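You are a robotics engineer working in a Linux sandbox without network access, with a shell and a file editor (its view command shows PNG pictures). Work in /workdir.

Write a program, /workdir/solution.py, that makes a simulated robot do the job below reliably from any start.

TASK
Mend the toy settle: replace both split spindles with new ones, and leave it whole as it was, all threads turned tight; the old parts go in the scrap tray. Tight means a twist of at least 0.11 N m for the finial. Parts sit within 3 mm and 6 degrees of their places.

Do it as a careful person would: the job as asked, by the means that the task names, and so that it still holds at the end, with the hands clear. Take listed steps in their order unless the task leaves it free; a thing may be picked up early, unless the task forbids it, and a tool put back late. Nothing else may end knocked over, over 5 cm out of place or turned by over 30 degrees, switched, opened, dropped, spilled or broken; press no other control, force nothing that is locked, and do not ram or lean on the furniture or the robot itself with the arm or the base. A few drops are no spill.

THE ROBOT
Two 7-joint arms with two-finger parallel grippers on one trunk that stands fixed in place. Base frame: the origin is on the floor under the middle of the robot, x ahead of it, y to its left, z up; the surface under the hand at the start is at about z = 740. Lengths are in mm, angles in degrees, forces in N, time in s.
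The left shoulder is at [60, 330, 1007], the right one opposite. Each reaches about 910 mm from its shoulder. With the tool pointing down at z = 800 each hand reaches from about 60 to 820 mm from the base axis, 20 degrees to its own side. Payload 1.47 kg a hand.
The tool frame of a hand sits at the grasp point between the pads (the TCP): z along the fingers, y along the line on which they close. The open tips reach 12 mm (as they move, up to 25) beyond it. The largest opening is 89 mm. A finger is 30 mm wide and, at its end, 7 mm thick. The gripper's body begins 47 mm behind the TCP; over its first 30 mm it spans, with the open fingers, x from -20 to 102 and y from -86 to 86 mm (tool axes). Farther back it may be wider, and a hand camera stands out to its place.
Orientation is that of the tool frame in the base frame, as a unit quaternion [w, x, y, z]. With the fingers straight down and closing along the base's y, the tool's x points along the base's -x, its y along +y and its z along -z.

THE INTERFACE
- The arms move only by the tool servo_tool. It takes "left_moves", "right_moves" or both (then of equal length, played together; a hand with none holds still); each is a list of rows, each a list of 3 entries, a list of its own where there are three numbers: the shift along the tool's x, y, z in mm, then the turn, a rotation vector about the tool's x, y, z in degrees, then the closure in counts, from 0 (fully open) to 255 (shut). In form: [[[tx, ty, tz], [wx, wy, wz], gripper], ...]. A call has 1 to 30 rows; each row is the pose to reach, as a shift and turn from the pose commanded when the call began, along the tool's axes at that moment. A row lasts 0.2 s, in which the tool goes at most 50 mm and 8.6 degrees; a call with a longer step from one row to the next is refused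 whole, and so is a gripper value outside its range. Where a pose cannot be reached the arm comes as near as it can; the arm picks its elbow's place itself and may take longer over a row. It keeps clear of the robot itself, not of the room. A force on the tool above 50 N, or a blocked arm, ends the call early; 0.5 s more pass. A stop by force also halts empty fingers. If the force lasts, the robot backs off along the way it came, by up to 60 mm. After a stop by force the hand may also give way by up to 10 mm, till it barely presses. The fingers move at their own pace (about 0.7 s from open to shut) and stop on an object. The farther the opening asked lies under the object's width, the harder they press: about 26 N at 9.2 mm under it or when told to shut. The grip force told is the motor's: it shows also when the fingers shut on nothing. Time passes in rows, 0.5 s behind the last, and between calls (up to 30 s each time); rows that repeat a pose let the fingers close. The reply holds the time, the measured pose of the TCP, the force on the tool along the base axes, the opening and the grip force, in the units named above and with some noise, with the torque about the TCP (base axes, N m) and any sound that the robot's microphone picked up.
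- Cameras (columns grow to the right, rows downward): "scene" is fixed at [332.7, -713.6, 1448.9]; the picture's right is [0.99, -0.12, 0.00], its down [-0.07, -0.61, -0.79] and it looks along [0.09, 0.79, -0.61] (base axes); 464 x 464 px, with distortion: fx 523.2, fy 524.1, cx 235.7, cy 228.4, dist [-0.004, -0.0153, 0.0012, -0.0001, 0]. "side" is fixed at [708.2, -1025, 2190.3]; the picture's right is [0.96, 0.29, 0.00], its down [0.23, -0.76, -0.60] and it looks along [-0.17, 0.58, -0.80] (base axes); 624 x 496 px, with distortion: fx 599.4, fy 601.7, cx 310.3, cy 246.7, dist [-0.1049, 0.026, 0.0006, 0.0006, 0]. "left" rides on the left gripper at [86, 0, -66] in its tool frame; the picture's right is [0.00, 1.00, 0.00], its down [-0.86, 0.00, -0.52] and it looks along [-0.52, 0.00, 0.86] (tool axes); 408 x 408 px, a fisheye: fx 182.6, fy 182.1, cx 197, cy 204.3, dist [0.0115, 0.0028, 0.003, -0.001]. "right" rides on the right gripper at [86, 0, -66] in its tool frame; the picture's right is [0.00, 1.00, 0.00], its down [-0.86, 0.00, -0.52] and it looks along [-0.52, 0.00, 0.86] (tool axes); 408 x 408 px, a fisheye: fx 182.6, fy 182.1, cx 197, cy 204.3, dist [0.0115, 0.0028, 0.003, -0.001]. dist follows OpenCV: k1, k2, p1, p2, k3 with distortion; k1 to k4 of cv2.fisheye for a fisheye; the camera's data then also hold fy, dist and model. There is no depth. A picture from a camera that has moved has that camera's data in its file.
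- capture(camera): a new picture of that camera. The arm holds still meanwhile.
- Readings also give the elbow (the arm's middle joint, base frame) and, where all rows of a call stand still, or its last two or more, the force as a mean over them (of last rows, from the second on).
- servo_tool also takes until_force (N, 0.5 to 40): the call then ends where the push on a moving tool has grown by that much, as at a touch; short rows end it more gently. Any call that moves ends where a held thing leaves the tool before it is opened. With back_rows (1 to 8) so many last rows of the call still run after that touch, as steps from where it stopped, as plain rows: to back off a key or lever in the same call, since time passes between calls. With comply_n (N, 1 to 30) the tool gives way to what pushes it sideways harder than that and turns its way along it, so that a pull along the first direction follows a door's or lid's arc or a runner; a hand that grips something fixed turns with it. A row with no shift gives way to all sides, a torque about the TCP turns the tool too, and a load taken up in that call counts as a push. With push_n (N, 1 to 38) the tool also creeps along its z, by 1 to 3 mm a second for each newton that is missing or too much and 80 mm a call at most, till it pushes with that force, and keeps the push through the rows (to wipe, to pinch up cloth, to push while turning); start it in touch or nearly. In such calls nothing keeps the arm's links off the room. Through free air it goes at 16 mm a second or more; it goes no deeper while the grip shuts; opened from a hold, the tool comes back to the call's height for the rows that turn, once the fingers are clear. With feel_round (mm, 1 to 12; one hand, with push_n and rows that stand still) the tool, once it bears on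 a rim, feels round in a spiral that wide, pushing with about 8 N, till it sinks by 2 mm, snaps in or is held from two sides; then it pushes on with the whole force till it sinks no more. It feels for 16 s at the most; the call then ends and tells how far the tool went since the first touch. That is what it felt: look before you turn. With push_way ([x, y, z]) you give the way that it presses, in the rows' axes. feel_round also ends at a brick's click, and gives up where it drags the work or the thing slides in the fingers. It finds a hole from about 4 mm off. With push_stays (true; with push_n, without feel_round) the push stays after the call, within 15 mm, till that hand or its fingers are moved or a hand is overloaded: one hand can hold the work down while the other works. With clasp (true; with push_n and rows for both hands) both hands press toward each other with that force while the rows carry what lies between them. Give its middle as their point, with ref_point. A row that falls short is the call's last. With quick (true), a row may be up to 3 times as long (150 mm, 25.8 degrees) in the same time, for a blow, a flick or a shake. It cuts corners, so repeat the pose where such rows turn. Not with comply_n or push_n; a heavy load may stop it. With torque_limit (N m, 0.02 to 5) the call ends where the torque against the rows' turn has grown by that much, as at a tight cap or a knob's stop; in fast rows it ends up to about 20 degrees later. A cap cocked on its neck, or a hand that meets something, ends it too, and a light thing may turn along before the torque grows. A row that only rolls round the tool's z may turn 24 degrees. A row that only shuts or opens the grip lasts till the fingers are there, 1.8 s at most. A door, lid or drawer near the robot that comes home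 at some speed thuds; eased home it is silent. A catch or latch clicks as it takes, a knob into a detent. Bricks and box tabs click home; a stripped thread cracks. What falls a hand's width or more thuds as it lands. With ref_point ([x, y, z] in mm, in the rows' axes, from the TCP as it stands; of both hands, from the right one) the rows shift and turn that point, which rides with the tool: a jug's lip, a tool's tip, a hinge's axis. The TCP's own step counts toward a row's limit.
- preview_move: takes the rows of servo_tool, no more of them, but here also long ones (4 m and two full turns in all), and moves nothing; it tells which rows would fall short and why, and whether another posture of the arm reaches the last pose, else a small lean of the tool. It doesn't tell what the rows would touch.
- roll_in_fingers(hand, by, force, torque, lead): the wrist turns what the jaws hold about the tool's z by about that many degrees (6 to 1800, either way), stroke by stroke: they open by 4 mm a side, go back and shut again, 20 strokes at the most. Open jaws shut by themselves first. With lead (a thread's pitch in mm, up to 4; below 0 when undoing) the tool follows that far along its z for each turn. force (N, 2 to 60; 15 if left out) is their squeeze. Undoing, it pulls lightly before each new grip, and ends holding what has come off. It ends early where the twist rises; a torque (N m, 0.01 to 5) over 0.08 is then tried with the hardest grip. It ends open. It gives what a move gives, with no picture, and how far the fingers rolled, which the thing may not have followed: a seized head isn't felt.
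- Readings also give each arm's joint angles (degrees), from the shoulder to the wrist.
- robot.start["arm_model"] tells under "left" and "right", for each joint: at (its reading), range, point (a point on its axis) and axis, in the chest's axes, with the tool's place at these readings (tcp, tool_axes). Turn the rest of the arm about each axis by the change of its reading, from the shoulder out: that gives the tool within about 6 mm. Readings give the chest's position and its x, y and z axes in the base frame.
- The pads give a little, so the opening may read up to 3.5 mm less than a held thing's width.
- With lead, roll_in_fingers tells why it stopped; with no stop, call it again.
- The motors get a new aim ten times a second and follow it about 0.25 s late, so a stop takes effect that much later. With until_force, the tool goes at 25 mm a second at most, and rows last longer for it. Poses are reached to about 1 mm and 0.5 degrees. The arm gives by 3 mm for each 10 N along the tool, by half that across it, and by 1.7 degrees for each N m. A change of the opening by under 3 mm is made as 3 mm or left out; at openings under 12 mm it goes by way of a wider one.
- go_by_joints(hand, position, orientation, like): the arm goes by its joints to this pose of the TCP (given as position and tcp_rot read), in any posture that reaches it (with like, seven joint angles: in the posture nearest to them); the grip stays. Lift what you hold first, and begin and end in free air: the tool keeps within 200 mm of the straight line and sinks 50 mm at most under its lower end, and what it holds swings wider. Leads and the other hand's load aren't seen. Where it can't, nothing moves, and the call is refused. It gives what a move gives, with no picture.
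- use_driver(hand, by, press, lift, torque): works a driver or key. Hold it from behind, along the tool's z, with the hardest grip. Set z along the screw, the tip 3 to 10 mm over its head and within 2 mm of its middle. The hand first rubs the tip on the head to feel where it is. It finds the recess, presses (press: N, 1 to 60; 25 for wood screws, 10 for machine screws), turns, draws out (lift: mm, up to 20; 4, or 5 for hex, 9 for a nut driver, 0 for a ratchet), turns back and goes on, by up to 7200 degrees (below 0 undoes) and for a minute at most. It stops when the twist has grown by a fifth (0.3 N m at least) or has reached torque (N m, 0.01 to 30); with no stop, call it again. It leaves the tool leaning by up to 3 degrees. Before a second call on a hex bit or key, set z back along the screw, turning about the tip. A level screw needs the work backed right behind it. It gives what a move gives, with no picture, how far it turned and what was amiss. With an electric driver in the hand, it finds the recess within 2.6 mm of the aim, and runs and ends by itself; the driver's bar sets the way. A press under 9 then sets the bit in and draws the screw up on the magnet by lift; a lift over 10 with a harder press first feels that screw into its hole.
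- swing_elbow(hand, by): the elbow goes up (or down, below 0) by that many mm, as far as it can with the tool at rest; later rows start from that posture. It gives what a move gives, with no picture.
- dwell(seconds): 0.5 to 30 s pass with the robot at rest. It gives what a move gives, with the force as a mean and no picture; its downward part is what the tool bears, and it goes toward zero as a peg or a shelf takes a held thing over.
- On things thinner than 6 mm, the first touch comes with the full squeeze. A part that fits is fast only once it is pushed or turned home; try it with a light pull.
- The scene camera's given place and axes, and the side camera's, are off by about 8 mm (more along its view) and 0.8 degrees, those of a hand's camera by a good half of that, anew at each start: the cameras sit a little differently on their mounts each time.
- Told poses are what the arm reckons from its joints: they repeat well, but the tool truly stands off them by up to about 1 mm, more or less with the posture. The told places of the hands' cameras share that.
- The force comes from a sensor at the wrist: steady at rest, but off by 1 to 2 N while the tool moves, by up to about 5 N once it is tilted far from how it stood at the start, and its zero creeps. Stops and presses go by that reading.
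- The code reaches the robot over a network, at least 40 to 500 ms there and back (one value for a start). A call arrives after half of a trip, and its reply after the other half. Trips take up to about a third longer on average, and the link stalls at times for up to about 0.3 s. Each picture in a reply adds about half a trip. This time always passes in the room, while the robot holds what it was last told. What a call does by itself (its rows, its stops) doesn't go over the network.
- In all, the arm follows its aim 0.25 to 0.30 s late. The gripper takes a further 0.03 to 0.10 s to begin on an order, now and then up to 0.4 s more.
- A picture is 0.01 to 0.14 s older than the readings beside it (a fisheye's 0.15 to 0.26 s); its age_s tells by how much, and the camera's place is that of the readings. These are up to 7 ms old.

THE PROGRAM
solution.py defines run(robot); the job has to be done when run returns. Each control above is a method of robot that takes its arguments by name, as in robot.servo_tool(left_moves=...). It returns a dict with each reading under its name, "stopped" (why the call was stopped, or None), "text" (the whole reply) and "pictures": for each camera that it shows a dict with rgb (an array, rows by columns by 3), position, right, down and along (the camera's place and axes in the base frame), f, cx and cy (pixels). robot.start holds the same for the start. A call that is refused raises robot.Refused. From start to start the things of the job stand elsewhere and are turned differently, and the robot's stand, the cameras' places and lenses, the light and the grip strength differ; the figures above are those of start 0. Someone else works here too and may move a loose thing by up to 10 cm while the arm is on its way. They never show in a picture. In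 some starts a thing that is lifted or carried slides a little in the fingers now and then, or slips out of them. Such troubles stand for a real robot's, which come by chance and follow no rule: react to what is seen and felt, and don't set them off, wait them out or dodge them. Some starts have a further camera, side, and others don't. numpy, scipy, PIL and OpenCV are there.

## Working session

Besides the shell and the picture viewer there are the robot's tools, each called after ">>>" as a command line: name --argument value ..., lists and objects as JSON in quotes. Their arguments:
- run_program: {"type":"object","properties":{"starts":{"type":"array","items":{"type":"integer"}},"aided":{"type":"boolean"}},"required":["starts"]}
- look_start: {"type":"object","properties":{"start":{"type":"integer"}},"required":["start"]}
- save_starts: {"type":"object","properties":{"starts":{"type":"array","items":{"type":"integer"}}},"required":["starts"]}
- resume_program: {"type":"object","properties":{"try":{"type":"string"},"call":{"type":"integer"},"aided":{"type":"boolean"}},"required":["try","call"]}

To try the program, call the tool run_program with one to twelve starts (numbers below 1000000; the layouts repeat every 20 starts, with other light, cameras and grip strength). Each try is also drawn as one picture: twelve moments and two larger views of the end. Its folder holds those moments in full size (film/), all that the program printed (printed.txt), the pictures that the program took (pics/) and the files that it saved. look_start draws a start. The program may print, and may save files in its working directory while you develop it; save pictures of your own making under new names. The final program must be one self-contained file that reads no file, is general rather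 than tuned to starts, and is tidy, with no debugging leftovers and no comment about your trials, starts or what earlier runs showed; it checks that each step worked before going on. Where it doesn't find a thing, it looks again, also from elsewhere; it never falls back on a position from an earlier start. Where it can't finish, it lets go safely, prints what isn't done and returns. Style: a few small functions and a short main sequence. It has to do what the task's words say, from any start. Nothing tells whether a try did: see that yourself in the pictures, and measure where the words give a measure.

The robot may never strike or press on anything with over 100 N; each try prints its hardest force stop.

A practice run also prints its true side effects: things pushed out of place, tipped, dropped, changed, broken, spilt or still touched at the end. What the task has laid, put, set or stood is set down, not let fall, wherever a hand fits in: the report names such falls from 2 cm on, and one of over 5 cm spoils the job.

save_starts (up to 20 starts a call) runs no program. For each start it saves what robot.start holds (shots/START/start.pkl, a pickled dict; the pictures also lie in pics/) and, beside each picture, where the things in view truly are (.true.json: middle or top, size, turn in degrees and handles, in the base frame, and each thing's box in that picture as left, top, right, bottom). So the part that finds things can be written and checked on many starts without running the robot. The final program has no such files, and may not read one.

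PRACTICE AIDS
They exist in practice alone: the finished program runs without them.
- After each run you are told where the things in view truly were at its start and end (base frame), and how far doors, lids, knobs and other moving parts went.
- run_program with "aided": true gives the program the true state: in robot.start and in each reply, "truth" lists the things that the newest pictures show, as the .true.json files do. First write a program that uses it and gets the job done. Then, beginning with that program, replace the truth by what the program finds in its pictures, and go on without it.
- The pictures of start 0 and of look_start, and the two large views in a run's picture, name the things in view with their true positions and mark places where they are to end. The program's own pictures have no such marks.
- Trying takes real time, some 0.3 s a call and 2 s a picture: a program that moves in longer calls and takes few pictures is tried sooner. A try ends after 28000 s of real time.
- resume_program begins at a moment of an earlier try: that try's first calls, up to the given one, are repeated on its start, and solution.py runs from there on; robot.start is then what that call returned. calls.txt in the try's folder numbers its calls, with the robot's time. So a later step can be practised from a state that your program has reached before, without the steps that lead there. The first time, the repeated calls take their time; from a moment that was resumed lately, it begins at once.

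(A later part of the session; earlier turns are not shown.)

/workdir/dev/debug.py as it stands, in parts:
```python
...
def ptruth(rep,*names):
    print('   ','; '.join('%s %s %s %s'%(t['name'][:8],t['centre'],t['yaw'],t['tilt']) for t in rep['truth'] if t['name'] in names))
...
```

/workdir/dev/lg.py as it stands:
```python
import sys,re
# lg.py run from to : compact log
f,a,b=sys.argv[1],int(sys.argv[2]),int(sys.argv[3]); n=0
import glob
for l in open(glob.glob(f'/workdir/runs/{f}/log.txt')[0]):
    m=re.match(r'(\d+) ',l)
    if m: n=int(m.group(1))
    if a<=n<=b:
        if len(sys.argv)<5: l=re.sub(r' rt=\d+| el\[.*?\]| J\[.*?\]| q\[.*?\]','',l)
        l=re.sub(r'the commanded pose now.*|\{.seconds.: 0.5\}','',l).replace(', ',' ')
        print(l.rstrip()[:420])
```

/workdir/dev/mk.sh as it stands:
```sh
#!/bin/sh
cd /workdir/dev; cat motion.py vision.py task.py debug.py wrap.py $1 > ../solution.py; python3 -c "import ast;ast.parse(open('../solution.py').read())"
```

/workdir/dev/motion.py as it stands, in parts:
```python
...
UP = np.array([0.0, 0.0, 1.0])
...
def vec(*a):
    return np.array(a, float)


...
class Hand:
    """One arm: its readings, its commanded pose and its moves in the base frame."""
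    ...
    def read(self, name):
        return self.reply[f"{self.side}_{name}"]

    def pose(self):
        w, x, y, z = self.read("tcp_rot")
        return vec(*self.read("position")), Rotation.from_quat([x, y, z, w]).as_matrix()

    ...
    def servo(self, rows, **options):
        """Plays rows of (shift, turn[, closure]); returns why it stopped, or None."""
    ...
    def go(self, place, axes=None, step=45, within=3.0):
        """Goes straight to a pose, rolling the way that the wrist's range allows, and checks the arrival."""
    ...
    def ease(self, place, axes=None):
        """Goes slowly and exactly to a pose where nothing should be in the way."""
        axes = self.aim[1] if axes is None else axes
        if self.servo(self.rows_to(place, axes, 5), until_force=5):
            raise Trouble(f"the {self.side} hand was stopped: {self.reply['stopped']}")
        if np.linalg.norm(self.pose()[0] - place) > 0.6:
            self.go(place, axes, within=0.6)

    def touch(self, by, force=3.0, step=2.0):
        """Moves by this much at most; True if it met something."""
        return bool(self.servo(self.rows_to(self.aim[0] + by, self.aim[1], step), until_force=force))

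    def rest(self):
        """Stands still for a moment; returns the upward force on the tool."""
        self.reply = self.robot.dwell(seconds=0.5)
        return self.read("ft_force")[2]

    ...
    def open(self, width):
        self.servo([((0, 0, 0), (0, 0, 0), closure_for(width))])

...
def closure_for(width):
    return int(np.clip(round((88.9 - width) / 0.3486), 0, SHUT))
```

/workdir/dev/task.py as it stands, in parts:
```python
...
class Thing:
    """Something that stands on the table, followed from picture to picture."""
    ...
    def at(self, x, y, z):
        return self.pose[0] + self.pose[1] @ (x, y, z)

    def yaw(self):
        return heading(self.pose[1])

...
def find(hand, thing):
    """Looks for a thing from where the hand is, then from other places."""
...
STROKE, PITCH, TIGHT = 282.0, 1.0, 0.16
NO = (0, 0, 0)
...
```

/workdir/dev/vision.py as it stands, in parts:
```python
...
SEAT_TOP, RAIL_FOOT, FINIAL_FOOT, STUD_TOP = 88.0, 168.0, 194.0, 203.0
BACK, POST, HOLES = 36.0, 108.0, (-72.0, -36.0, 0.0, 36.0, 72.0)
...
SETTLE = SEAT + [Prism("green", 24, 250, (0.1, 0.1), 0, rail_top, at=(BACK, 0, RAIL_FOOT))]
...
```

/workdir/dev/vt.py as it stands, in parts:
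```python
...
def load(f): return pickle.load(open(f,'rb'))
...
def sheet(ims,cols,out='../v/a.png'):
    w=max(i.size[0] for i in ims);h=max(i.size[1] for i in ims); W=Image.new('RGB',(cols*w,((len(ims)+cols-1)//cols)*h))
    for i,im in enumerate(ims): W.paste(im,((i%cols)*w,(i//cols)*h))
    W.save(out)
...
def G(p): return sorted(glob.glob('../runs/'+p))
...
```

```bash
cd /workdir; python3 dev/lg.py 011_start3 312 344; echo; python3 dev/lg.py 011_start4 358 384
```

```text
312 servo {'until_force': 4} t=485.2 l [446.3 41.9 941.6] F[-0.1 -0.1 1.3] T[0.22 0.05 0.06] w24.1/27.8 stopped in row 24 (left hand): the force on the tool changed by as much as was asked;
      T crest  [446 41 928] -89 0
313 servo  t=486.3 l [446.3 41.9 941.6] F[0.3 -0.2 0.2] T[0.03 0.03 0.01] w44.7/0.1
314 servo  t=487.3 l [446.1 42.5 1009.7] F[0.5 0.2 0.1] T[-0.02 0.06 0.01] w44.7/0.1
315 servo  t=488.3 l [446.3 42.1 1009.9] F[0.2 0.0 0.3] T[0.0 0.03 0.01] w44.7/0.0
316 servo  t=489.7 l [446.9 41.7 1009.7] F[0.1 -0.2 0.4] T[0.04 0.01 0.02] w44.7/0.0
317 servo  t=491.0 l [379.6 -51.4 1005.3] F[0.6 -0.7 0.0] T[0.11 0.07 0.02] w44.7/0.2
318 dwell  t=492.1 l [379.4 -51.2 1005.2] F[0.5 -0.3 0.1] T[0.03 0.07 0.01] w44.7/0.1
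319 capture left snap_049_put_on_finial.hover.find
      fit seen_in SETTLE [411.3 41.5 740.0] [0.0 0.0 0.7] 0.70
      fit seen_in SETTLE [411.3 41.5 740.0] [0.0 0.0 0.7] 0.70
      fit seen_in SETTLE [411.3 41.5 740.0] [0.0 0.0 0.7] 0.70
320 servo  t=493.8 l [378.9 -50.8 900.2] F[0.2 0.0 0.4] T[0.0 0.01 0.01] w44.7/0.1
      T scrap  [575 -246 755] -70 0
321 dwell  t=494.9 l [378.9 -50.8 900.0] F[0.5 -0.3 0.2] T[0.04 0.05 0.01] w44.7/0.2
322 capture left snap_050_put_on_finial.parked_finial
      fit parked_finial FINIAL [381.7 -49.4 828.0] [-0.0 -0.0 -0.0] 0.96
323 servo {'until_force': 5} t=497.6 l [382.0 -49.4 859.7] F[0.5 -0.4 0.5] T[0.04 0.07 -0.01] w44.7/0.0
324 servo  t=499.1 l [381.9 -49.5 859.8] F[0.3 -0.3 0.6] T[0.02 0.04 0.0] w24.9/27.5
325 servo  t=500.0 l [381.4 -49.3 879.7] F[0.4 -0.5 0.2] T[0.07 0.05 0.01] w24.9/28.5
      T finial [380 -50 864] 91 0
326 dwell  t=501.1 l [381.6 -49.7 879.8] F[0.2 -0.2 -0.2] T[0.03 0.01 0.0] w24.9/27.8
327 capture left snap_051_put_on_finial
328 servo  t=502.6 l [381.2 -48.5 1001.5] F[0.4 -0.6 -0.4] T[0.08 0.05 0.01] w24.9/27.4
      T finial [380 -49 986] 91 0
329 servo  t=505.7 l [381.7 -49.4 1001.9] F[0.4 -0.1 0.1] T[0.01 0.04 0.01] w24.9/27.9
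      T finial [381 -48 986] 5 0
330 servo  t=506.8 l [449.6 -65.7 1002.7] F[1.0 -0.4 0.6] T[0.05 0.11 0.01] w24.9/28.5
      T finial [449 -65 987] 5 0; scrap  [575 -246 755] -70 0
331 dwell  t=507.9 l [448.9 -65.5 1002.2] F[0.2 -0.2 0.0] T[0.02 0.01 0.01] w24.9/27.7
      T finial [448 -65 986] 5 0
332 capture left snap_052_put_on_finial.hover.find
      T finial [449 -65 986] 5 0
      fit seen_in SETTLE [411.0 41.6 740.0] [0.0 0.0 0.6] 0.55
      fit seen_in SETTLE [420.1 41.6 740.0] [-0.0 0.0 -0.1] 0.26
333 servo {'until_force': 5} t=509.9 l [448.0 -65.5 980.0] F[0.3 -0.3 0.2] T[0.05 0.04 0.0] w24.9/27.6
      T finial [447 -65 964] 5 0
334 dwell  t=511.0 l [448.2 -65.6 980.4] F[0.4 -0.3 0.1] T[0.03 0.05 0.01] w24.9/28.1
      T finial [448 -65 965] 5 0
335 capture left snap_053_put_on_finial
336 dwell  t=512.4 l [448.2 -65.6 980.4] F[0.3 -0.2 0.2] T[0.03 0.04 0.01] w24.9/28.1
337 servo {'until_force': 3.0} t=514.6 l [448.2 -65.7 974.6] F[0.2 -0.1 0.8] T[-0.01 0.0 0.01] w24.9/27.8 stopped in row 8 (left hand): the force on the tool changed by as much as was asked;
      T finial [448 -65 959] 5 0
338 servo {'torque_limit': 0.08} t=517.8 l [447.1 -66.6 974.9] F[-0.9 0.0 2.6] T[0.08 0.04 0.01] w24.9/27.7
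      T finial [446 -67 959] 83 0
339 servo  t=518.8 l [448.0 -66.0 977.1] F[0.2 -0.2 0.3] T[0.03 0.03 0.0] w24.9/28.0
      T finial [446 -66 961] 83 0
340 dwell  t=520.0 l [447.7 -66.5 977.4] F[0.4 -0.2 0.2] T[0.04 0.05 0.01] w24.9/27.7
      T finial [446 -67 962] 83 0
!!! TROUBLE ('the finial does not take the thread',) in put_on_finial
341 dwell  t=521.3 l [447.8 -66.5 977.4] F[0.3 -0.3 0.2] T[0.04 0.03 0.01] w24.9/28.4
342 capture left snap_054_
343 dwell  t=522.7 l [447.8 -66.5 977.5] F[0.3 0.0 0.3] T[0.01 0.04 0.01] w24.9/28.0
344 capture right snap_055_

358 dwell  t=532.5 l [429.3 133.6 900.3] F[0.2 0.3 0.5] T[-0.02 0.01 0.0] w45.1/0.0 head pan tilt: [5.1 53.1]
359 capture left snap_055_put_on_finial.parked_finial
      fit parked_finial FINIAL [430.7 133.3 828.0] [-0.0 0.0 -0.0] 0.98
360 servo {'until_force': 5} t=535.0 l [430.4 134.0 859.7] F[0.4 0.4 1.0] T[-0.04 0.04 -0.01] w45.1/0.1 head pan tilt: [5.1 53.1]
361 servo  t=535.8 l [430.6 134.0 860.1] F[0.4 0.3 0.8] T[-0.03 0.04 -0.01] w45.1/0.1 head pan tilt: [5.1 53.1]
362 servo  t=536.5 l [430.8 133.0 860.3] F[0.1 0.2 0.5] T[-0.02 0.01 -0.01] w45.1/0.0 head pan tilt: [5.1 53.1]
363 servo  t=537.7 l [430.8 133.1 860.2] F[0.0 0.1 0.4] T[-0.01 -0.01 -0.01] w24.8/22.8 head pan tilt: [5.1 53.1]
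364 servo  t=538.5 l [431.0 133.7 880.3] F[0.3 0.4 0.2] T[-0.05 0.03 -0.01] w24.8/22.6 head pan tilt: [5.1 53.1]
      T finial [430 134 864] 70 0
365 dwell  t=539.6 l [431.2 133.6 880.2] F[0.3 0.1 0.3] T[0.0 0.04 -0.01] w24.8/22.8 head pan tilt: [5.1 53.1]
      T finial [430 133 864] 70 0
366 capture left snap_056_put_on_finial
367 servo  t=540.8 l [430.3 133.7 1001.6] F[-0.1 0.2 0.1] T[-0.01 -0.04 -0.01] w24.8/22.7 head pan tilt: [5.1 53.1]
      T finial [430 134 986] 70 0
368 servo  t=544.0 l [430.5 133.2 1001.6] F[0.5 0.2 -0.2] T[-0.02 0.05 -0.02] w24.8/22.3 head pan tilt: [5.1 53.1]
      T finial [430 134 986] 8 0
369 servo  t=545.8 l [497.8 149.6 1001.8] F[0.0 0.1 -0.1] T[0.01 -0.03 0.0] w24.8/22.5 head pan tilt: [5.1 53.1]
      T finial [497 151 986] 8 1
370 dwell  t=546.9 l [497.8 149.6 1001.9] F[0.0 0.1 0.0] T[0.0 -0.03 0.0] w24.8/22.7 head pan tilt: [5.1 53.1]
371 capture left snap_057_put_on_finial.hover.find
      fit seen_in SETTLE [461.9 41.5 740.0] [0.0 0.0 0.1] 0.53
      fit seen_in SETTLE [461.9 41.5 740.0] [-0.0 -0.0 0.1] 0.53
      fit seen_in SETTLE [439.2 41.5 740.0] [-0.0 -0.0 0.3] 0.22
      fit seen_in SETTLE [461.8 64.8 740.0] [-0.0 -0.0 0.1] 0.33
      fit seen_in SETTLE [461.9 41.5 740.0] [-0.0 -0.0 0.1] 0.53
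372 servo {'until_force': 5} t=548.7 l [496.8 149.6 980.2] F[0.2 0.1 0.0] T[0.0 0.0 -0.01] w24.8/23.0 head pan tilt: [5.1 53.1]
      T finial [497 151 964] 8 1
373 servo  t=550.3 l [497.7 149.5 980.1] F[0.0 -0.2 -0.1] T[0.04 -0.01 0.0] w24.8/23.5 head pan tilt: [5.1 53.1]
      T finial [498 150 964] 8 1
374 dwell  t=551.3 l [497.7 149.5 980.1] F[0.0 0.0 0.1] T[0.01 -0.03 -0.01] w24.8/22.7 head pan tilt: [5.1 53.1]
375 capture left snap_058_put_on_finial
376 dwell  t=552.5 l [497.7 149.5 980.1] F[0.0 0.0 -0.1] T[0.01 -0.02 0.0] w24.8/23.1 head pan tilt: [5.1 53.1]
377 servo {'until_force': 3.0} t=554.8 l [498.1 149.5 974.2] F[-0.4 -0.3 0.6] T[-0.01 0.0 0.0] w24.8/22.3 head pan tilt: [5.1 53.1] | stopped in row 9 (left hand): the force on the tool changed by as much as was asked;
      T finial [498 150 958] 8 1
378 servo {'torque_limit': 0.08} t=558.1 l [498.2 149.2 973.7] F[-0.4 0.1 0.0] T[0.01 -0.08 0.0] w25.2/23.1 head pan tilt: [5.1 53.1] | heard: thud thud thud thud
      T cream  [115 362 8] 11 90; cream  [255 4 756] 12 94; cream  [291 9 756] -170 94; cream  [326 15 756] -170 94; cream  [362 19 756] 12 94; crest  [336 -45 753] -171 93; finial [233 -83 752] 13 93; finial [497 149 957] 87 22; toy se [323 39 794] -171 93
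379 servo  t=558.9 l [498.2 149.4 977.2] F[-0.2 0.2 -0.1] T[-0.01 -0.05 -0.01] w25.2/23.7 head pan tilt: [5.1 53.1]
      T cream  [113 362 8] 11 90; finial [497 149 961] 87 22
380 dwell  t=559.9 l [498.2 149.5 977.1] F[-0.3 0.1 0.0] T[-0.01 -0.06 -0.01] w25.2/22.8 head pan tilt: [5.1 53.1]
!!! TROUBLE ('the finial does not take the thread',) in put_on_finial
381 dwell  t=561.0 l [498.2 149.5 977.1] F[-0.3 0.2 0.0] T[-0.02 -0.06 -0.01] w25.2/22.8 head pan tilt: [5.1 53.1]
382 capture left snap_059_
383 dwell  t=562.1 l [498.2 149.5 977.1] F[-0.3 0.2 -0.1] T[-0.01 -0.06 -0.01] w25.2/22.6 head pan tilt: [5.1 53.1]
384 capture right snap_060_
```

```bash
cd /workdir; python3 dev/lg.py 011_start4 376 379 1; ls runs/011_start4/film; cd dev; cat > t11.py <<'E'
from vt import *
ims=[]
for f in G('011_start4/snap_05[6-9]*')+G('011_start3/snap_05[1-4]*'):
    d=load(f); im=Image.fromarray(d['pic']['rgb']).crop((100,170,300,370)).resize((480,480),Image.BICUBIC); ImageDraw.Draw(im).text((3,3),f[8:],fill=(255,255,0)); ims.append(im)
sheet(ims,4)
E
python3 t11.py
```

```text
376 dwell  t=552.5 rt=682 l [497.7 149.5 980.1] q[0.004 0.511 0.859 0.001] F[0.0 0.0 -0.1] T[0.01 -0.02 0.0] w24.8/23.1 el[74.1 191.9 1269.9] J[-73.8 -27.0 84.8 113.4 28.6 71.2 119.1] head pan tilt: [5.1 53.1]
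377 servo {'until_force': 3.0} t=554.8 rt=684 l [498.1 149.5 974.2] q[0.003 0.511 0.859 0.0] F[-0.4 -0.3 0.6] T[-0.01 0.0 0.0] w24.8/22.3 el[74.8 190.9 1270.0] J[-74.4 -27.1 85.6 114.0 28.9 70.4 119.0] head pan tilt: [5.1 53.1] | stopped in row 9 (left hand): the force on the tool changed by as much as was asked;
      T finial [498 150 958] 8 1
378 servo {'torque_limit': 0.08} t=558.1 rt=690 l [498.2 149.2 973.7] q[0.001 -0.147 0.989 0.0] F[-0.4 0.1 0.0] T[0.01 -0.08 0.0] w25.2/23.1 el[107.0 298.1 1299.0] J[-81.3 -2.5 102.8 115.2 2.7 64.2 -142.7] head pan tilt: [5.1 53.1] | heard: thud thud thud thud
      T cream  [115 362 8] 11 90; cream  [255 4 756] 12 94; cream  [291 9 756] -170 94; cream  [326 15 756] -170 94; cream  [362 19 756] 12 94; crest  [336 -45 753] -171 93; finial [233 -83 752] 13 93; finial [497 149 957] 87 22; toy se [323 39 794] -171 93
379 servo  t=558.9 rt=691 l [498.2 149.4 977.2] q[0.001 -0.148 0.989 -0.001] F[-0.2 0.2 -0.1] T[-0.01 -0.05 -0.01] w25.2/23.7 el[107.0 301.9 1300.0] J[-80.8 -1.6 102.6 114.9 1.8 64.6 -141.9] head pan tilt: [5.1 53.1]
      T cream  [113 362 8] 11 90; finial [497 149 961] 87 22
00_0s.png
01_22s.png
02_51s.png
03_77s.png
04_104s.png
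05_133s.png
06_182s.png
07_229s.png
08_283s.png
09_353s.png
10_465s.png
11_562s.png
```

View /workdir/v/a.png

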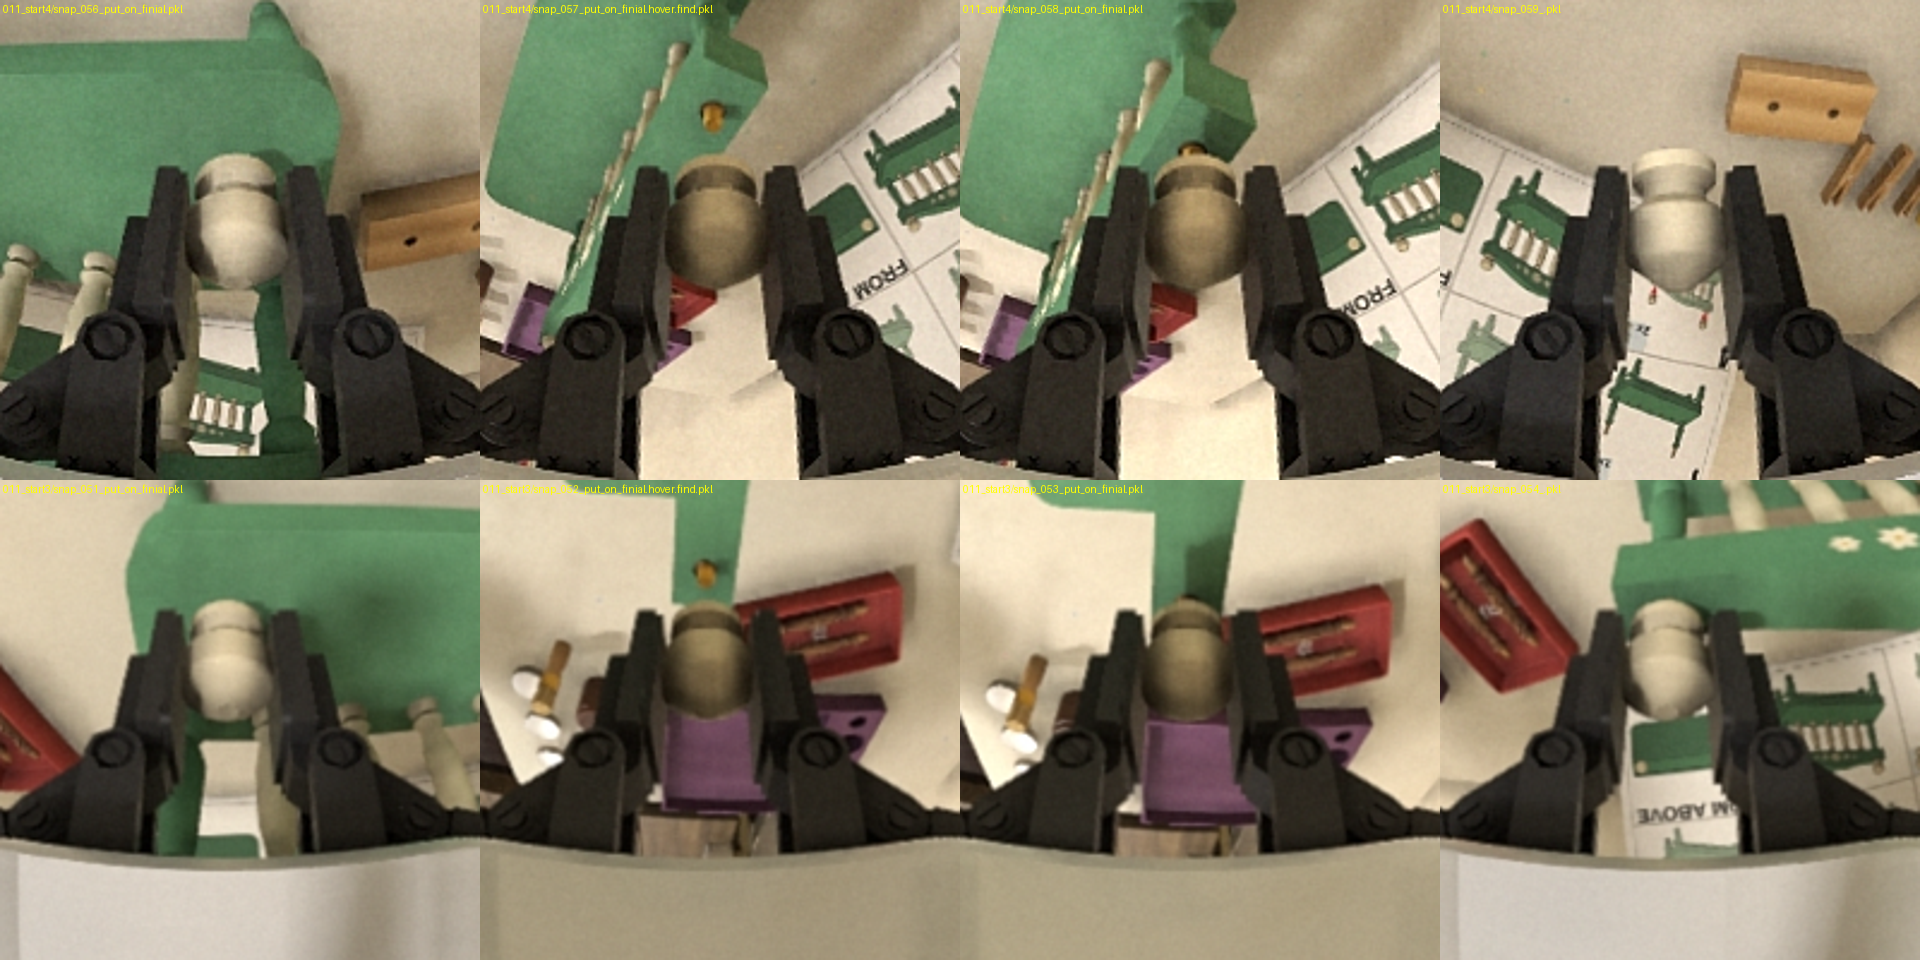

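View /workdir/runs/011_start4/film.png

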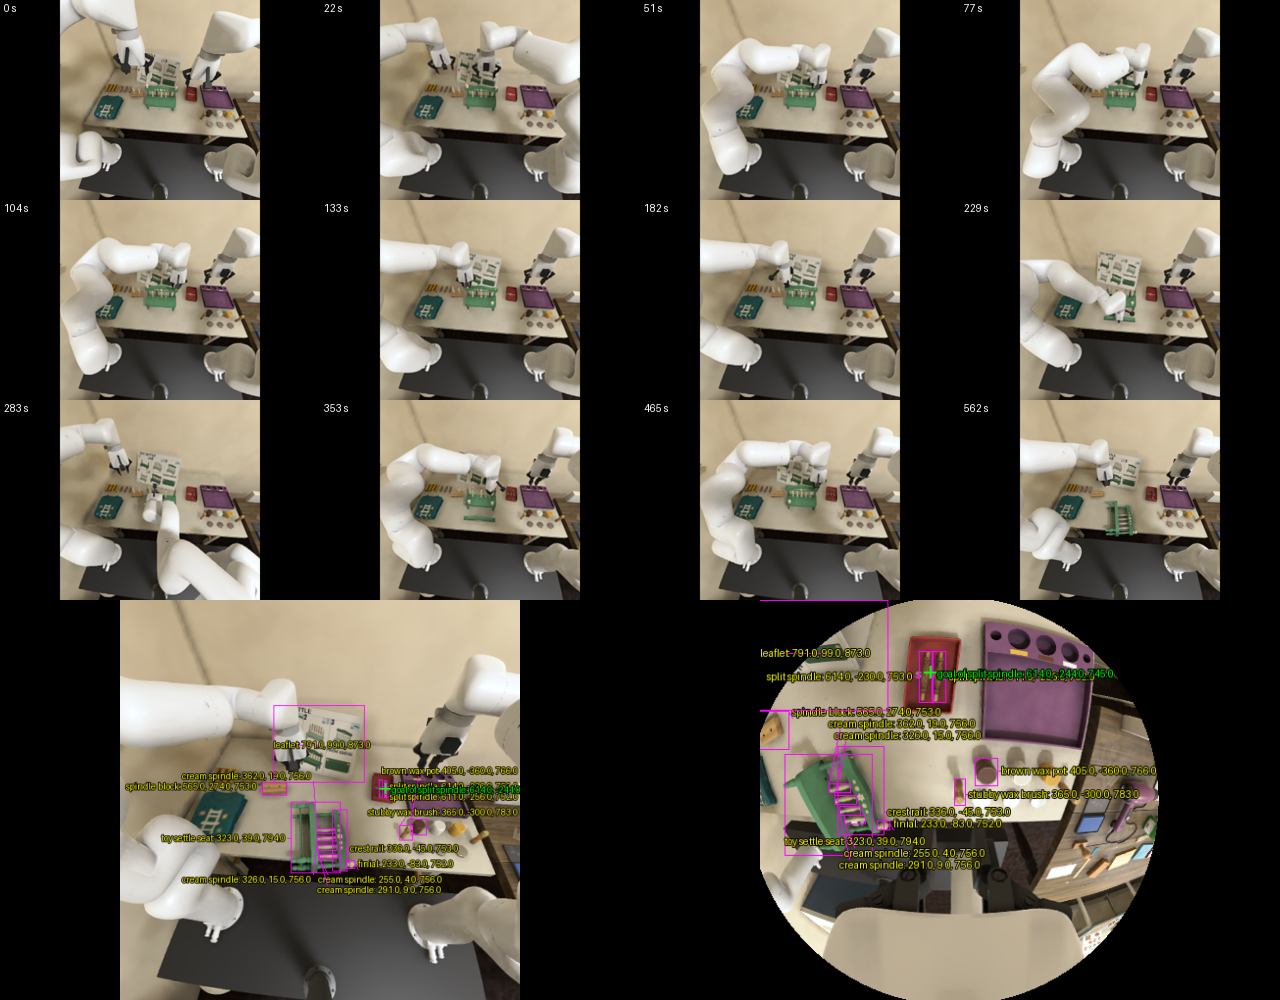

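```bash
cd /workdir/dev; cat > state.py <<'E'
import sys,glob,pickle,numpy as np
S={}
for f in sorted(glob.glob(f'/workdir/runs/{sys.argv[1]}/snap_*.pkl')):
    d=pickle.load(open(f,'rb')); e=d['extra']; S[d['cam']]=(e['mount'].tolist(),e['camera'][0].tolist(),e['camera'][1].tolist())
print('STATE=',S)
print('''
def _hand_init(self,robot,side):
    self.robot,self.side=robot,side; self.sign=1 if side=="left" else -1
    self.shoulder=vec(60,330*self.sign,1007); self.reply=robot.start; self.aim=self.pose()
    self.closure=255 if self.read('finger_force')>5 else closure_for(self.read('gripper_width'))
    m,p,a=STATE[side]; self.mount=np.array(m); self.camera=np.array(p),np.array(a)
Hand.__init__=_hand_init
''')
E
cat > x1.py <<'E'
CALLS,SECS=400,900
def _run(r):
    L=Hand(r,'left'); home=L.aim[0].copy(); home[2]=978
    L.rest(); ptruth(L.reply,'finial','toy settle seat','crest rail')
    print('J',L.read('joint angles'),L.yaw())
    for dx,dy in [(0,0),(-1,0),(-2,0),(-3,0),(-4,0),(1,0),(0,-1),(0,-2),(0,-3),(0,1),(-1,-1),(-2,-1),(-3,-1),(-1,-2),(-2,-2),(-1,1),(-2,1),(1,-1),(-1,-3),(1,-2)]:
        L.go(home+[dx,dy,0],within=0.4); p=L.pose()[0]
        L.touch([0,0,-10],step=1); q=L.pose()[0]
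        print(dx,dy,np.round(p-home,1),np.round(q-home,1),q[2],L.read('ft_force'),end=''); ptruth(L.reply,'finial','toy settle seat')
        L.go([q[0],q[1],978])
E
python3 state.py 011_start4 > st.py; cat st.py x1.py > x.py; ./mk.sh x.py; tail -5 ../runs/011_start4/calls.txt; sed -n 372,377p ../runs/011_start4/calls.txt
```

```text
380 559.9 s dwell
381 561.0 s dwell
382 561.0 s capture
383 562.1 s dwell
384 562.2 s capture
372 548.7 s servo_tool
373 550.3 s servo_tool
374 551.3 s dwell
375 551.4 s capture
376 552.5 s dwell
377 554.8 s servo_tool
```

>>> resume_program --try "011_start4" --call 376 --aided true

```text
start 4: the program ran to its end; ended at 656 s after 108 calls; force stops 0; side effects: ws finial0 is still touched; picture: runs/012_start4/film.png
truly, at the start (base frame, mm): toy settle seat middle [460.0, 40.0, 841.0], turned -90.0 degrees; cream spindle middle [496.0, 112.0, 867.0], turned -90.0 degrees; cream spindle middle [560.0, 299.0, 805.0], turned -81.0 degrees; cream spindle middle [496.0, 40.0, 867.0], turned -90.0 degrees; cream spindle middle [496.0, 4.0, 867.0], turned -90.0 degrees; cream spindle middle [568.0, 250.0, 805.0], turned -81.0 degrees; crest rail middle [496.0, 40.0, 928.0], turned -90.0 degrees; finial middle [496.0, 148.0, 950.0], turned -90.0 degrees; finial middle [496.0, -68.0, 950.0], turned -90.0 degrees; split spindle middle [496.0, 76.0, 867.0], turned -90.0 degrees; split spindle middle [496.0, -32.0, 867.0], turned -90.0 degrees; scrap top [614.0, -244.0, 745.0], turned -97.0 degrees; stubby wax brush middle [365.0, -300.0, 783.0], turned -90.0 degrees; brown wax pot middle [405.0, -360.0, 766.0], turned -90.0 degrees; wax pot lid middle [320.0, -360.0, 746.0], turned -90.0 degrees
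truly, at the end (base frame, mm): toy settle seat middle [463.0, 43.0, 841.0], turned -90.0 degrees; cream spindle middle [498.0, 115.0, 867.0], turned -90.0 degrees; cream spindle middle [498.0, -29.0, 867.0], turned 60.0 degrees; cream spindle middle [498.0, 43.0, 867.0], turned -90.0 degrees; cream spindle middle [498.0, 8.0, 867.0], turned -90.0 degrees; cream spindle middle [498.0, 80.0, 867.0], turned 60.0 degrees; crest rail middle [498.0, 44.0, 928.0], turned -90.0 degrees; finial middle [498.0, 149.0, 962.0], turned 9.0 degrees; finial middle [499.0, -65.0, 950.0], turned -12.0 degrees; split spindle middle [614.0, -230.0, 753.0], turned -97.0 degrees; split spindle middle [611.0, -256.0, 752.0], turned -97.0 degrees; scrap top [614.0, -244.0, 745.0], turned -97.0 degrees; spindle block middle [565.0, 274.0, 753.0], turned -81.0 degrees; stubby wax brush middle [365.0, -300.0, 783.0], turned -90.0 degrees; brown wax pot middle [405.0, -360.0, 766.0], turned -90.0 degrees; leaflet middle [791.0, 99.0, 873.0], turned -103.0 degrees
.8 -1.7 -0.6] [-0.3 -1.3 -2.9] 975.1 [0.0, 0.0, 0.5]    toy sett [463.0, 43.0, 841.0] -90.0 0; finial [497.0, 149.0, 959.0] 8.0 1; finial [499.0, -65.0, 950.0] -13.0 0
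0 -2 [-0.7 -2.1  0.1] [-0.1 -1.9 -3. ] 975.0 [-0.1, -0.1, 0.2]    toy sett [463.0, 43.0, 841.0] -90.0 0; finial [497.0, 148.0, 959.0] 8.0 1; finial [499.0, -65.0, 950.0] -13.0 0
0 -3 [-0.2 -2.8  0.2] [ 0.1 -3.2 -2.8] 975.2 [-0.3, 0.2, 0.5]    toy sett [463.0, 43.0, 841.0] -90.0 0; finial [498.0, 147.0, 959.0] 8.0 1; finial [499.0, -65.0, 950.0] -12.0 0
0 1 [ 0.4  1.3 -0.6] [ 0.4  1.5 -3.5] 974.5 [-0.1, 0.3, -0.4]    toy sett [463.0, 43.0, 841.0] -90.0 0; finial [498.0, 152.0, 958.0] 8.0 1; finial [499.0, -65.0, 950.0] -12.0 0
-1 -1 [-0.8 -1.3  0.1] [-0.7 -1.4 -2.9] 975.1 [-0.1, 0.3, 0.5]    toy sett [463.0, 43.0, 841.0] -90.0 0; finial [497.0, 149.0, 959.0] 8.0 1; finial [499.0, -65.0, 950.0] -12.0 0
-2 -1 [-1.9 -1.3  0.1] [-2.4 -1.3 -3. ] 975.0 [-0.2, 0.6, 0.6]    toy sett [463.0, 43.0, 841.0] -90.0 0; finial [495.0, 149.0, 959.0] 8.0 1; finial [499.0, -65.0, 950.0] -12.0 0
-3 -1 [-2.7 -1.5 -0.1] [-2.9 -1.3 -2.9] 975.1 [-0.5, 0.2, 0.6]    toy sett [463.0, 43.0, 841.0] -90.0 0; finial [495.0, 149.0, 959.0] 8.0 1; finial [499.0, -65.0, 950.0] -12.0 0
-1 -2 [-0.8 -2.1  0. ] [-1.  -2.3 -3. ] 975.0 [-0.1, 0.2, 0.2]    toy sett [463.0, 43.0, 841.0] -90.0 0; finial [496.0, 148.0, 959.0] 8.0 1; finial [499.0, -65.0, 950.0] -12.0 0
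-2 -2 [-1.5 -2.2 -0.2] [-1.7 -2.  -3. ] 975.0 [0.1, 0.1, 0.5]    toy sett [463.0, 43.0, 841.0] -90.0 0; finial [496.0, 148.0, 959.0] 8.0 1; finial [499.0, -65.0, 950.0] -12.0 0
-1 1 [-1.6  0.5 -0.1] [-1.4  0.4 -2.8] 975.2 [-0.1, 0.3, 0.0]    toy sett [463.0, 43.0, 841.0] -90.0 0; finial [496.0, 151.0, 959.0] 8.0 1; finial [499.0, -65.0, 950.0] -12.0 0
-2 1 [-1.6  0.5 -0.1] [-1.9  0.6 -2.8] 975.2 [-0.3, 0.1, 0.6]    toy sett [463.0, 43.0, 841.0] -90.0 0; finial [496.0, 151.0, 959.0] 8.0 1; finial [499.0, -65.0, 950.0] -12.0 0
1 -1 [ 0.6 -0.4  0. ] [ 0.7 -1.5 -3. ] 975.0 [-0.1, 0.0, 0.4]    toy sett [463.0, 43.0, 841.0] -90.0 0; finial [498.0, 149.0, 959.0] 8.0 1; finial [499.0, -65.0, 950.0] -12.0 0
-1 -3 [-0.4 -3.5 -0.2] [-0.5 -3.5 -2.9] 975.1 [0.3, 0.3, 0.4]    toy sett [463.0, 43.0, 841.0] -90.0 0; finial [497.0, 147.0, 959.0] 8.0 1; finial [499.0, -65.0, 950.0] -12.0 0
1 -2 [ 1.4 -1.9  0. ] [ 1.1 -1.5 -3. ] 975.0 [0.3, 0.4, 0.4]    toy sett [463.0, 43.0, 841.0] -90.0 0; finial [499.0, 149.0, 959.0] 9.0 1; finial [499.0, -65.0, 950.0] -12.0 0
t 655.9 calls 108 real 107
```

```bash
cd /workdir; cut -c1-200 runs/012_start4/printed.txt | head -9; grep -n "toy se\|fit seen\|fit unm" runs/011_start4/log.txt | sed 's/.*toy se/toy se/' | tail -32 | cut -c1-110
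```

```text
    toy sett [462.0, 41.0, 841.0] -90.0 0; crest ra [498.0, 42.0, 928.0] -90.0 0; finial [498.0, 150.0, 964.0] 8.0 1; finial [498.0, -66.0, 950.0] -12.0 0
J [-73.8, -27.0, 84.8, 113.4, 28.6, 71.2, 119.1] 298.5050542529595
0 0 [0.  0.4 0.2] [ 0.2 -0.3 -5.9] 972.1 [0.6, 0.0, 0.0]    toy sett [462.0, 42.0, 841.0] -90.0 0; finial [498.0, 150.0, 956.0] 8.0 0; finial [498.0, -66.0, 950.0] -12.0 0
-1 0 [-0.9  0.  -0.2] [-0.5  0.3 -2.8] 975.2 [0.0, 0.0, 0.4]    toy sett [463.0, 44.0, 841.0] -90.0 0; finial [497.0, 150.0, 959.0] 8.0 1; finial [499.0, -64.0, 950.0] -12.0 0
-2 0 [-2.  -0.5  0.3] [-1.7 -0.4 -3. ] 975.0 [-0.2, -0.1, 0.4]    toy sett [463.0, 44.0, 841.0] -90.0 0; finial [496.0, 150.0, 959.0] 8.0 1; finial [499.0, -64.0, 950.0] -12.0 0
-3 0 [-2.8 -0.1  0.1] [-3.2 -0.4 -2.9] 975.1 [-0.2, -0.1, 0.5]    toy sett [463.0, 44.0, 841.0] -90.0 0; finial [494.0, 150.0, 959.0] 8.0 1; finial [499.0, -64.0, 950.0] -12.0 0
-4 0 [-4.2 -0.2  0.1] [-4.1 -0.2 -2.8] 975.2 [-0.2, 0.3, 0.1]    toy sett [463.0, 44.0, 841.0] -90.0 0; finial [493.0, 150.0, 959.0] 8.0 1; finial [499.0, -64.0, 950.0] -12.0 0
1 0 [0.6 0.1 0.1] [ 1.3  0.  -3.8] 974.2 [-0.4, 0.4, -0.3]    toy sett [463.0, 43.0, 841.0] -90.0 0; finial [499.0, 150.0, 958.0] 8.0 1; finial [499.0, -65.0, 950.0] -13.0 0
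0 -1 [-0.8 -1.7 -0.6] [-0.3 -1.3 -2.9] 975.1 [0.0, 0.0, 0.5]    toy sett [463.0, 43.0, 841.0] -90.0 0; finial [497.0, 149.0, 959.0] 8.0 1; finial [499.0, -65.0, 950.0] -13.0 0
499:      fit seen_in SEAT [460.7, 40.9, 740.0] [-0.0, 0.0, 0.1] 0.36
516:      fit seen_in SETTLE [461.8, 40.7, 740.0] [0.0, 0.0, 0.1] 0.66
517:      fit seen_in SETTLE [461.8, 40.7, 740.0] [0.0, 0.0, 0.1] 0.66
518:      fit seen_in SETTLE [461.8, 40.7, 740.0] [0.0, 0.0, 0.1] 0.66
519:      fit seen_in SETTLE [461.8, 40.7, 740.0] [0.0, 0.0, 0.1] 0.66
541:      fit seen_in SETTLE [461.5, 40.7, 740.0] [0.0, 0.0, 0.2] 0.55
542:      fit seen_in SETTLE [481.7, 40.3, 740.0] [-0.0, 0.0, -1.6] 0.23
toy se [461, 41, 841] -90 0
toy se [461, 41, 842] -90 0
toy se [462, 38, 844] -90 1
toy se [462, 37, 843] -90 1
toy se [462, 40, 842] -90 0
toy se [462, 41, 841] -90 0
toy se [462, 42, 842] -90 0
toy se [462, 42, 841] -90 0
toy se [462, 42, 842] -90 0
toy se [462, 42, 841] -90 0
toy se [462, 41, 841] -90 0
toy se [463, 42, 841] -90 0
toy se [463, 41, 841] -90 0
toy se [462, 41, 841] -90 0
605:      fit seen_in SETTLE [461.8, 41.6, 740.0] [0.0, 0.0, 0.0] 0.73
606:      fit seen_in SETTLE [461.8, 41.6, 740.0] [0.0, 0.0, 0.0] 0.73
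607:      fit seen_in SETTLE [611.2, -130.3, 740.0] [0.0, 0.0, -19.8] 0.22
608:      fit seen_in SETTLE [461.8, 41.6, 740.0] [0.0, 0.0, 0.0] 0.73
609:      fit seen_in SETTLE [461.8, 22.3, 740.0] [0.0, 0.0, -0.0] 0.44
631:      fit seen_in SETTLE [461.9, 41.5, 740.0] [0.0, 0.0, 0.1] 0.53
632:      fit seen_in SETTLE [461.9, 41.5, 740.0] [-0.0, -0.0, 0.1] 0.53
633:      fit seen_in SETTLE [439.2, 41.5, 740.0] [-0.0, -0.0, 0.3] 0.22
634:      fit seen_in SETTLE [461.8, 64.8, 740.0] [-0.0, -0.0, 0.1] 0.33
635:      fit seen_in SETTLE [461.9, 41.5, 740.0] [-0.0, -0.0, 0.1] 0.53
toy se [323, 39, 794] -171 93
```

```bash
cd /workdir/dev; cat > x1.py <<'E'
CALLS,SECS=400,900
def _run(r):
    L=Hand(r,'left'); home=L.aim[0].copy()
    L.touch([0,0,-12],step=1); print(L.pose()[0],L.read('ft_force'))
    for k in range(14):
        st=L.servo([((0,0,PITCH*20/360),(0,0,20))],torque_limit=0.08)
        print(k,L.pose()[0],L.read('ft_force'),L.read('ft_torque'),st,L.reply['text'].split('\n')[-1][:40],end=''); ptruth(L.reply,'finial','toy settle seat')
E
cat st.py x1.py > x.py; ./mk.sh x.py
```

```text
(no output)
```

>>> resume_program --try "011_start4" --call 376 --aided true

```text
start 4: the program ran to its end; ended at 566 s after 15 calls; force stops 0; side effects: ws finial0 is still touched; picture: runs/013_start4/film.png
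truly, at the start (base frame, mm): toy settle seat middle [460.0, 40.0, 841.0], turned -90.0 degrees; cream spindle middle [496.0, 112.0, 867.0], turned -90.0 degrees; cream spindle middle [560.0, 299.0, 805.0], turned -81.0 degrees; cream spindle middle [496.0, 40.0, 867.0], turned -90.0 degrees; cream spindle middle [496.0, 4.0, 867.0], turned -90.0 degrees; cream spindle middle [568.0, 250.0, 805.0], turned -81.0 degrees; crest rail middle [496.0, 40.0, 928.0], turned -90.0 degrees; finial middle [496.0, 148.0, 950.0], turned -90.0 degrees; finial middle [496.0, -68.0, 950.0], turned -90.0 degrees; split spindle middle [496.0, 76.0, 867.0], turned -90.0 degrees; split spindle middle [496.0, -32.0, 867.0], turned -90.0 degrees; scrap top [614.0, -244.0, 745.0], turned -97.0 degrees; stubby wax brush middle [365.0, -300.0, 783.0], turned -90.0 degrees; brown wax pot middle [405.0, -360.0, 766.0], turned -90.0 degrees; wax pot lid middle [320.0, -360.0, 746.0], turned -90.0 degrees
truly, at the end (base frame, mm): toy settle seat middle [462.0, 42.0, 842.0], turned -90.0 degrees; cream spindle middle [498.0, 114.0, 868.0], turned -89.0 degrees; cream spindle middle [498.0, -30.0, 868.0], turned 60.0 degrees; cream spindle middle [498.0, 42.0, 868.0], turned -90.0 degrees; cream spindle middle [498.0, 6.0, 868.0], turned -90.0 degrees; cream spindle middle [498.0, 78.0, 868.0], turned 59.0 degrees; crest rail middle [497.0, 42.0, 928.0], turned -90.0 degrees; finial middle [497.0, 150.0, 956.0], turned 88.0 degrees; finial middle [498.0, -66.0, 950.0], turned -11.0 degrees; split spindle middle [614.0, -230.0, 753.0], turned -97.0 degrees; split spindle middle [611.0, -256.0, 752.0], turned -97.0 degrees; scrap top [614.0, -244.0, 745.0], turned -97.0 degrees; spindle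 block middle [565.0, 274.0, 753.0], turned -81.0 degrees; stubby wax brush middle [365.0, -300.0, 783.0], turned -90.0 degrees; brown wax pot middle [405.0, -360.0, 766.0], turned -90.0 degrees; leaflet middle [791.0, 99.0, 873.0], turned -103.0 degrees
 0.02, 0.0] None head pan, tilt: [5.1, 53.1]    toy sett [462.0, 43.0, 841.0] -90.0 0; finial [499.0, 151.0, 958.0] -52.0 2; finial [498.0, -66.0, 950.0] -11.0 0
3 [498.1 149.8 974. ] [-0.3, 0.2, 0.0] [-0.01, -0.06, 0.0] None head pan, tilt: [5.1, 53.1]    toy sett [462.0, 43.0, 841.0] -90.0 0; finial [499.0, 151.0, 958.0] -72.0 3; finial [498.0, -66.0, 950.0] -11.0 0
4 [497.9 149.5 973.9] [0.0, 0.3, -0.2] [0.01, -0.02, -0.01] None head pan, tilt: [5.1, 53.1]    toy sett [462.0, 42.0, 841.0] -90.0 0; finial [499.0, 150.0, 958.0] -92.0 2; finial [498.0, -66.0, 950.0] -11.0 0
5 [497.9 149.7 973.9] [-0.2, -0.1, 0.2] [0.04, -0.04, 0.0] None head pan, tilt: [5.1, 53.1]    toy sett [462.0, 42.0, 841.0] -90.0 0; finial [499.0, 150.0, 958.0] -112.0 2; finial [498.0, -66.0, 950.0] -11.0 0
6 [497.9 149.8 973.9] [0.3, 0.7, 0.3] [-0.02, 0.05, 0.01] None head pan, tilt: [5.1, 53.1]    toy sett [462.0, 42.0, 841.0] -90.0 0; finial [499.0, 150.0, 958.0] -132.0 2; finial [498.0, -66.0, 950.0] -11.0 0
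7 [498.1 150.2 973.9] [-0.4, 0.1, 0.1] [0.02, -0.08, -0.01] None head pan, tilt: [5.1, 53.1]    toy sett [462.0, 42.0, 841.0] -90.0 0; finial [499.0, 150.0, 958.0] -152.0 2; finial [498.0, -66.0, 950.0] -11.0 0
8 [498.3 149.9 972.9] [-0.5, 2.5, 0.1] [0.03, -0.04, -0.01] None head pan, tilt: [5.1, 53.1]    toy sett [462.0, 42.0, 841.0] -90.0 0; finial [499.0, 150.0, 957.0] -172.0 2; finial [498.0, -66.0, 950.0] -11.0 0
9 [498.2 149.6 972.5] [0.3, 1.2, -1.9] [0.07, -0.04, 0.01] None head pan, tilt: [5.1, 53.1]    toy sett [462.0, 41.0, 842.0] -90.0 0; finial [498.0, 149.0, 957.0] 168.0 0; finial [498.0, -67.0, 950.0] -11.0 0
10 [498.7 149.9 972.5] [0.0, 0.7, -2.2] [0.07, -0.01, -0.02] None head pan, tilt: [5.1, 53.1]    toy sett [462.0, 42.0, 842.0] -90.0 0; finial [499.0, 149.0, 956.0] 148.0 0; finial [498.0, -67.0, 950.0] -11.0 0
11 [498.2 149.7 972.7] [0.0, 1.2, -1.9] [0.13, -0.05, -0.02] None head pan, tilt: [5.1, 53.1]    toy sett [462.0, 41.0, 842.0] -90.0 0; finial [498.0, 149.0, 956.0] 128.0 0; finial [498.0, -67.0, 950.0] -11.0 0
12 [498.2 149.8 972.2] [0.3, 0.6, -2.9] [0.02, -0.04, 0.02] None head pan, tilt: [5.1, 53.1]    toy sett [462.0, 42.0, 842.0] -90.0 0; finial [498.0, 150.0, 956.0] 108.0 0; finial [498.0, -66.0, 950.0] -11.0 0
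13 [497.9 149.7 972.1] [-0.2, 0.3, -3.0] [-0.03, -0.07, -0.01] None head pan, tilt: [5.1, 53.1]    toy sett [462.0, 42.0, 842.0] -90.0 0; finial [497.0, 150.0, 956.0] 88.0 0; finial [498.0, -66.0, 950.0] -11.0 0
t 566.3 calls 15 real 20
```

```bash
cd /workdir/dev; cat > x1.py <<'E'
CALLS,SECS=400,900
def _run(r):
    L=Hand(r,'left'); settle=Thing("settle", SETTLE, SEAT_TOP, (110, 250), 0.25, (462,41.5), span=100)
    def rep(tag): print(tag,'t',L.reply['t'],L.pose()[0],L.read('ft_force'),L.reply['text'].split('head pan')[1][20:220].replace('\n',' ') ,end=''); print([(t['centre'],t['tilt']) for t in L.reply['truth'] if t['name'] in('finial','toy settle seat')])
    for mode,(dx,dy) in [('push',(1.2,0)),('push',(0,-1.6)),('feel',(-2.5,0)),('feel',(2.5,0)),('feel',(0,2.5)),('circ',(-2,0)),('circ',(2,0)),('circ',(0,-2))]:
        L.go((*L.aim[0][:2],1002)); find(L,settle)
        L.ease(settle.at(BACK+dx,108+dy,238))
        L.touch([0,0,-10],step=1); print(mode,dx,dy); rep('  touch')
        if mode=='push': L.servo([(NO,NO)]*5,push_n=8)
        if mode=='feel': L.servo([(NO,NO)]*3,push_n=6,feel_round=3)
        if mode=='circ':
            L.servo([((a/6*np.cos(a),a/6*np.sin(a),0),NO) for a in np.linspace(0,4*np.pi,24)]+[(NO,NO)]*2,push_n=4)
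        rep('  after')
        L.ease(L.aim[0]+6*UP); rep('  lifted')
E
cat st.py x1.py > x.py; ./mk.sh x.py
```

```text
(no output)
```

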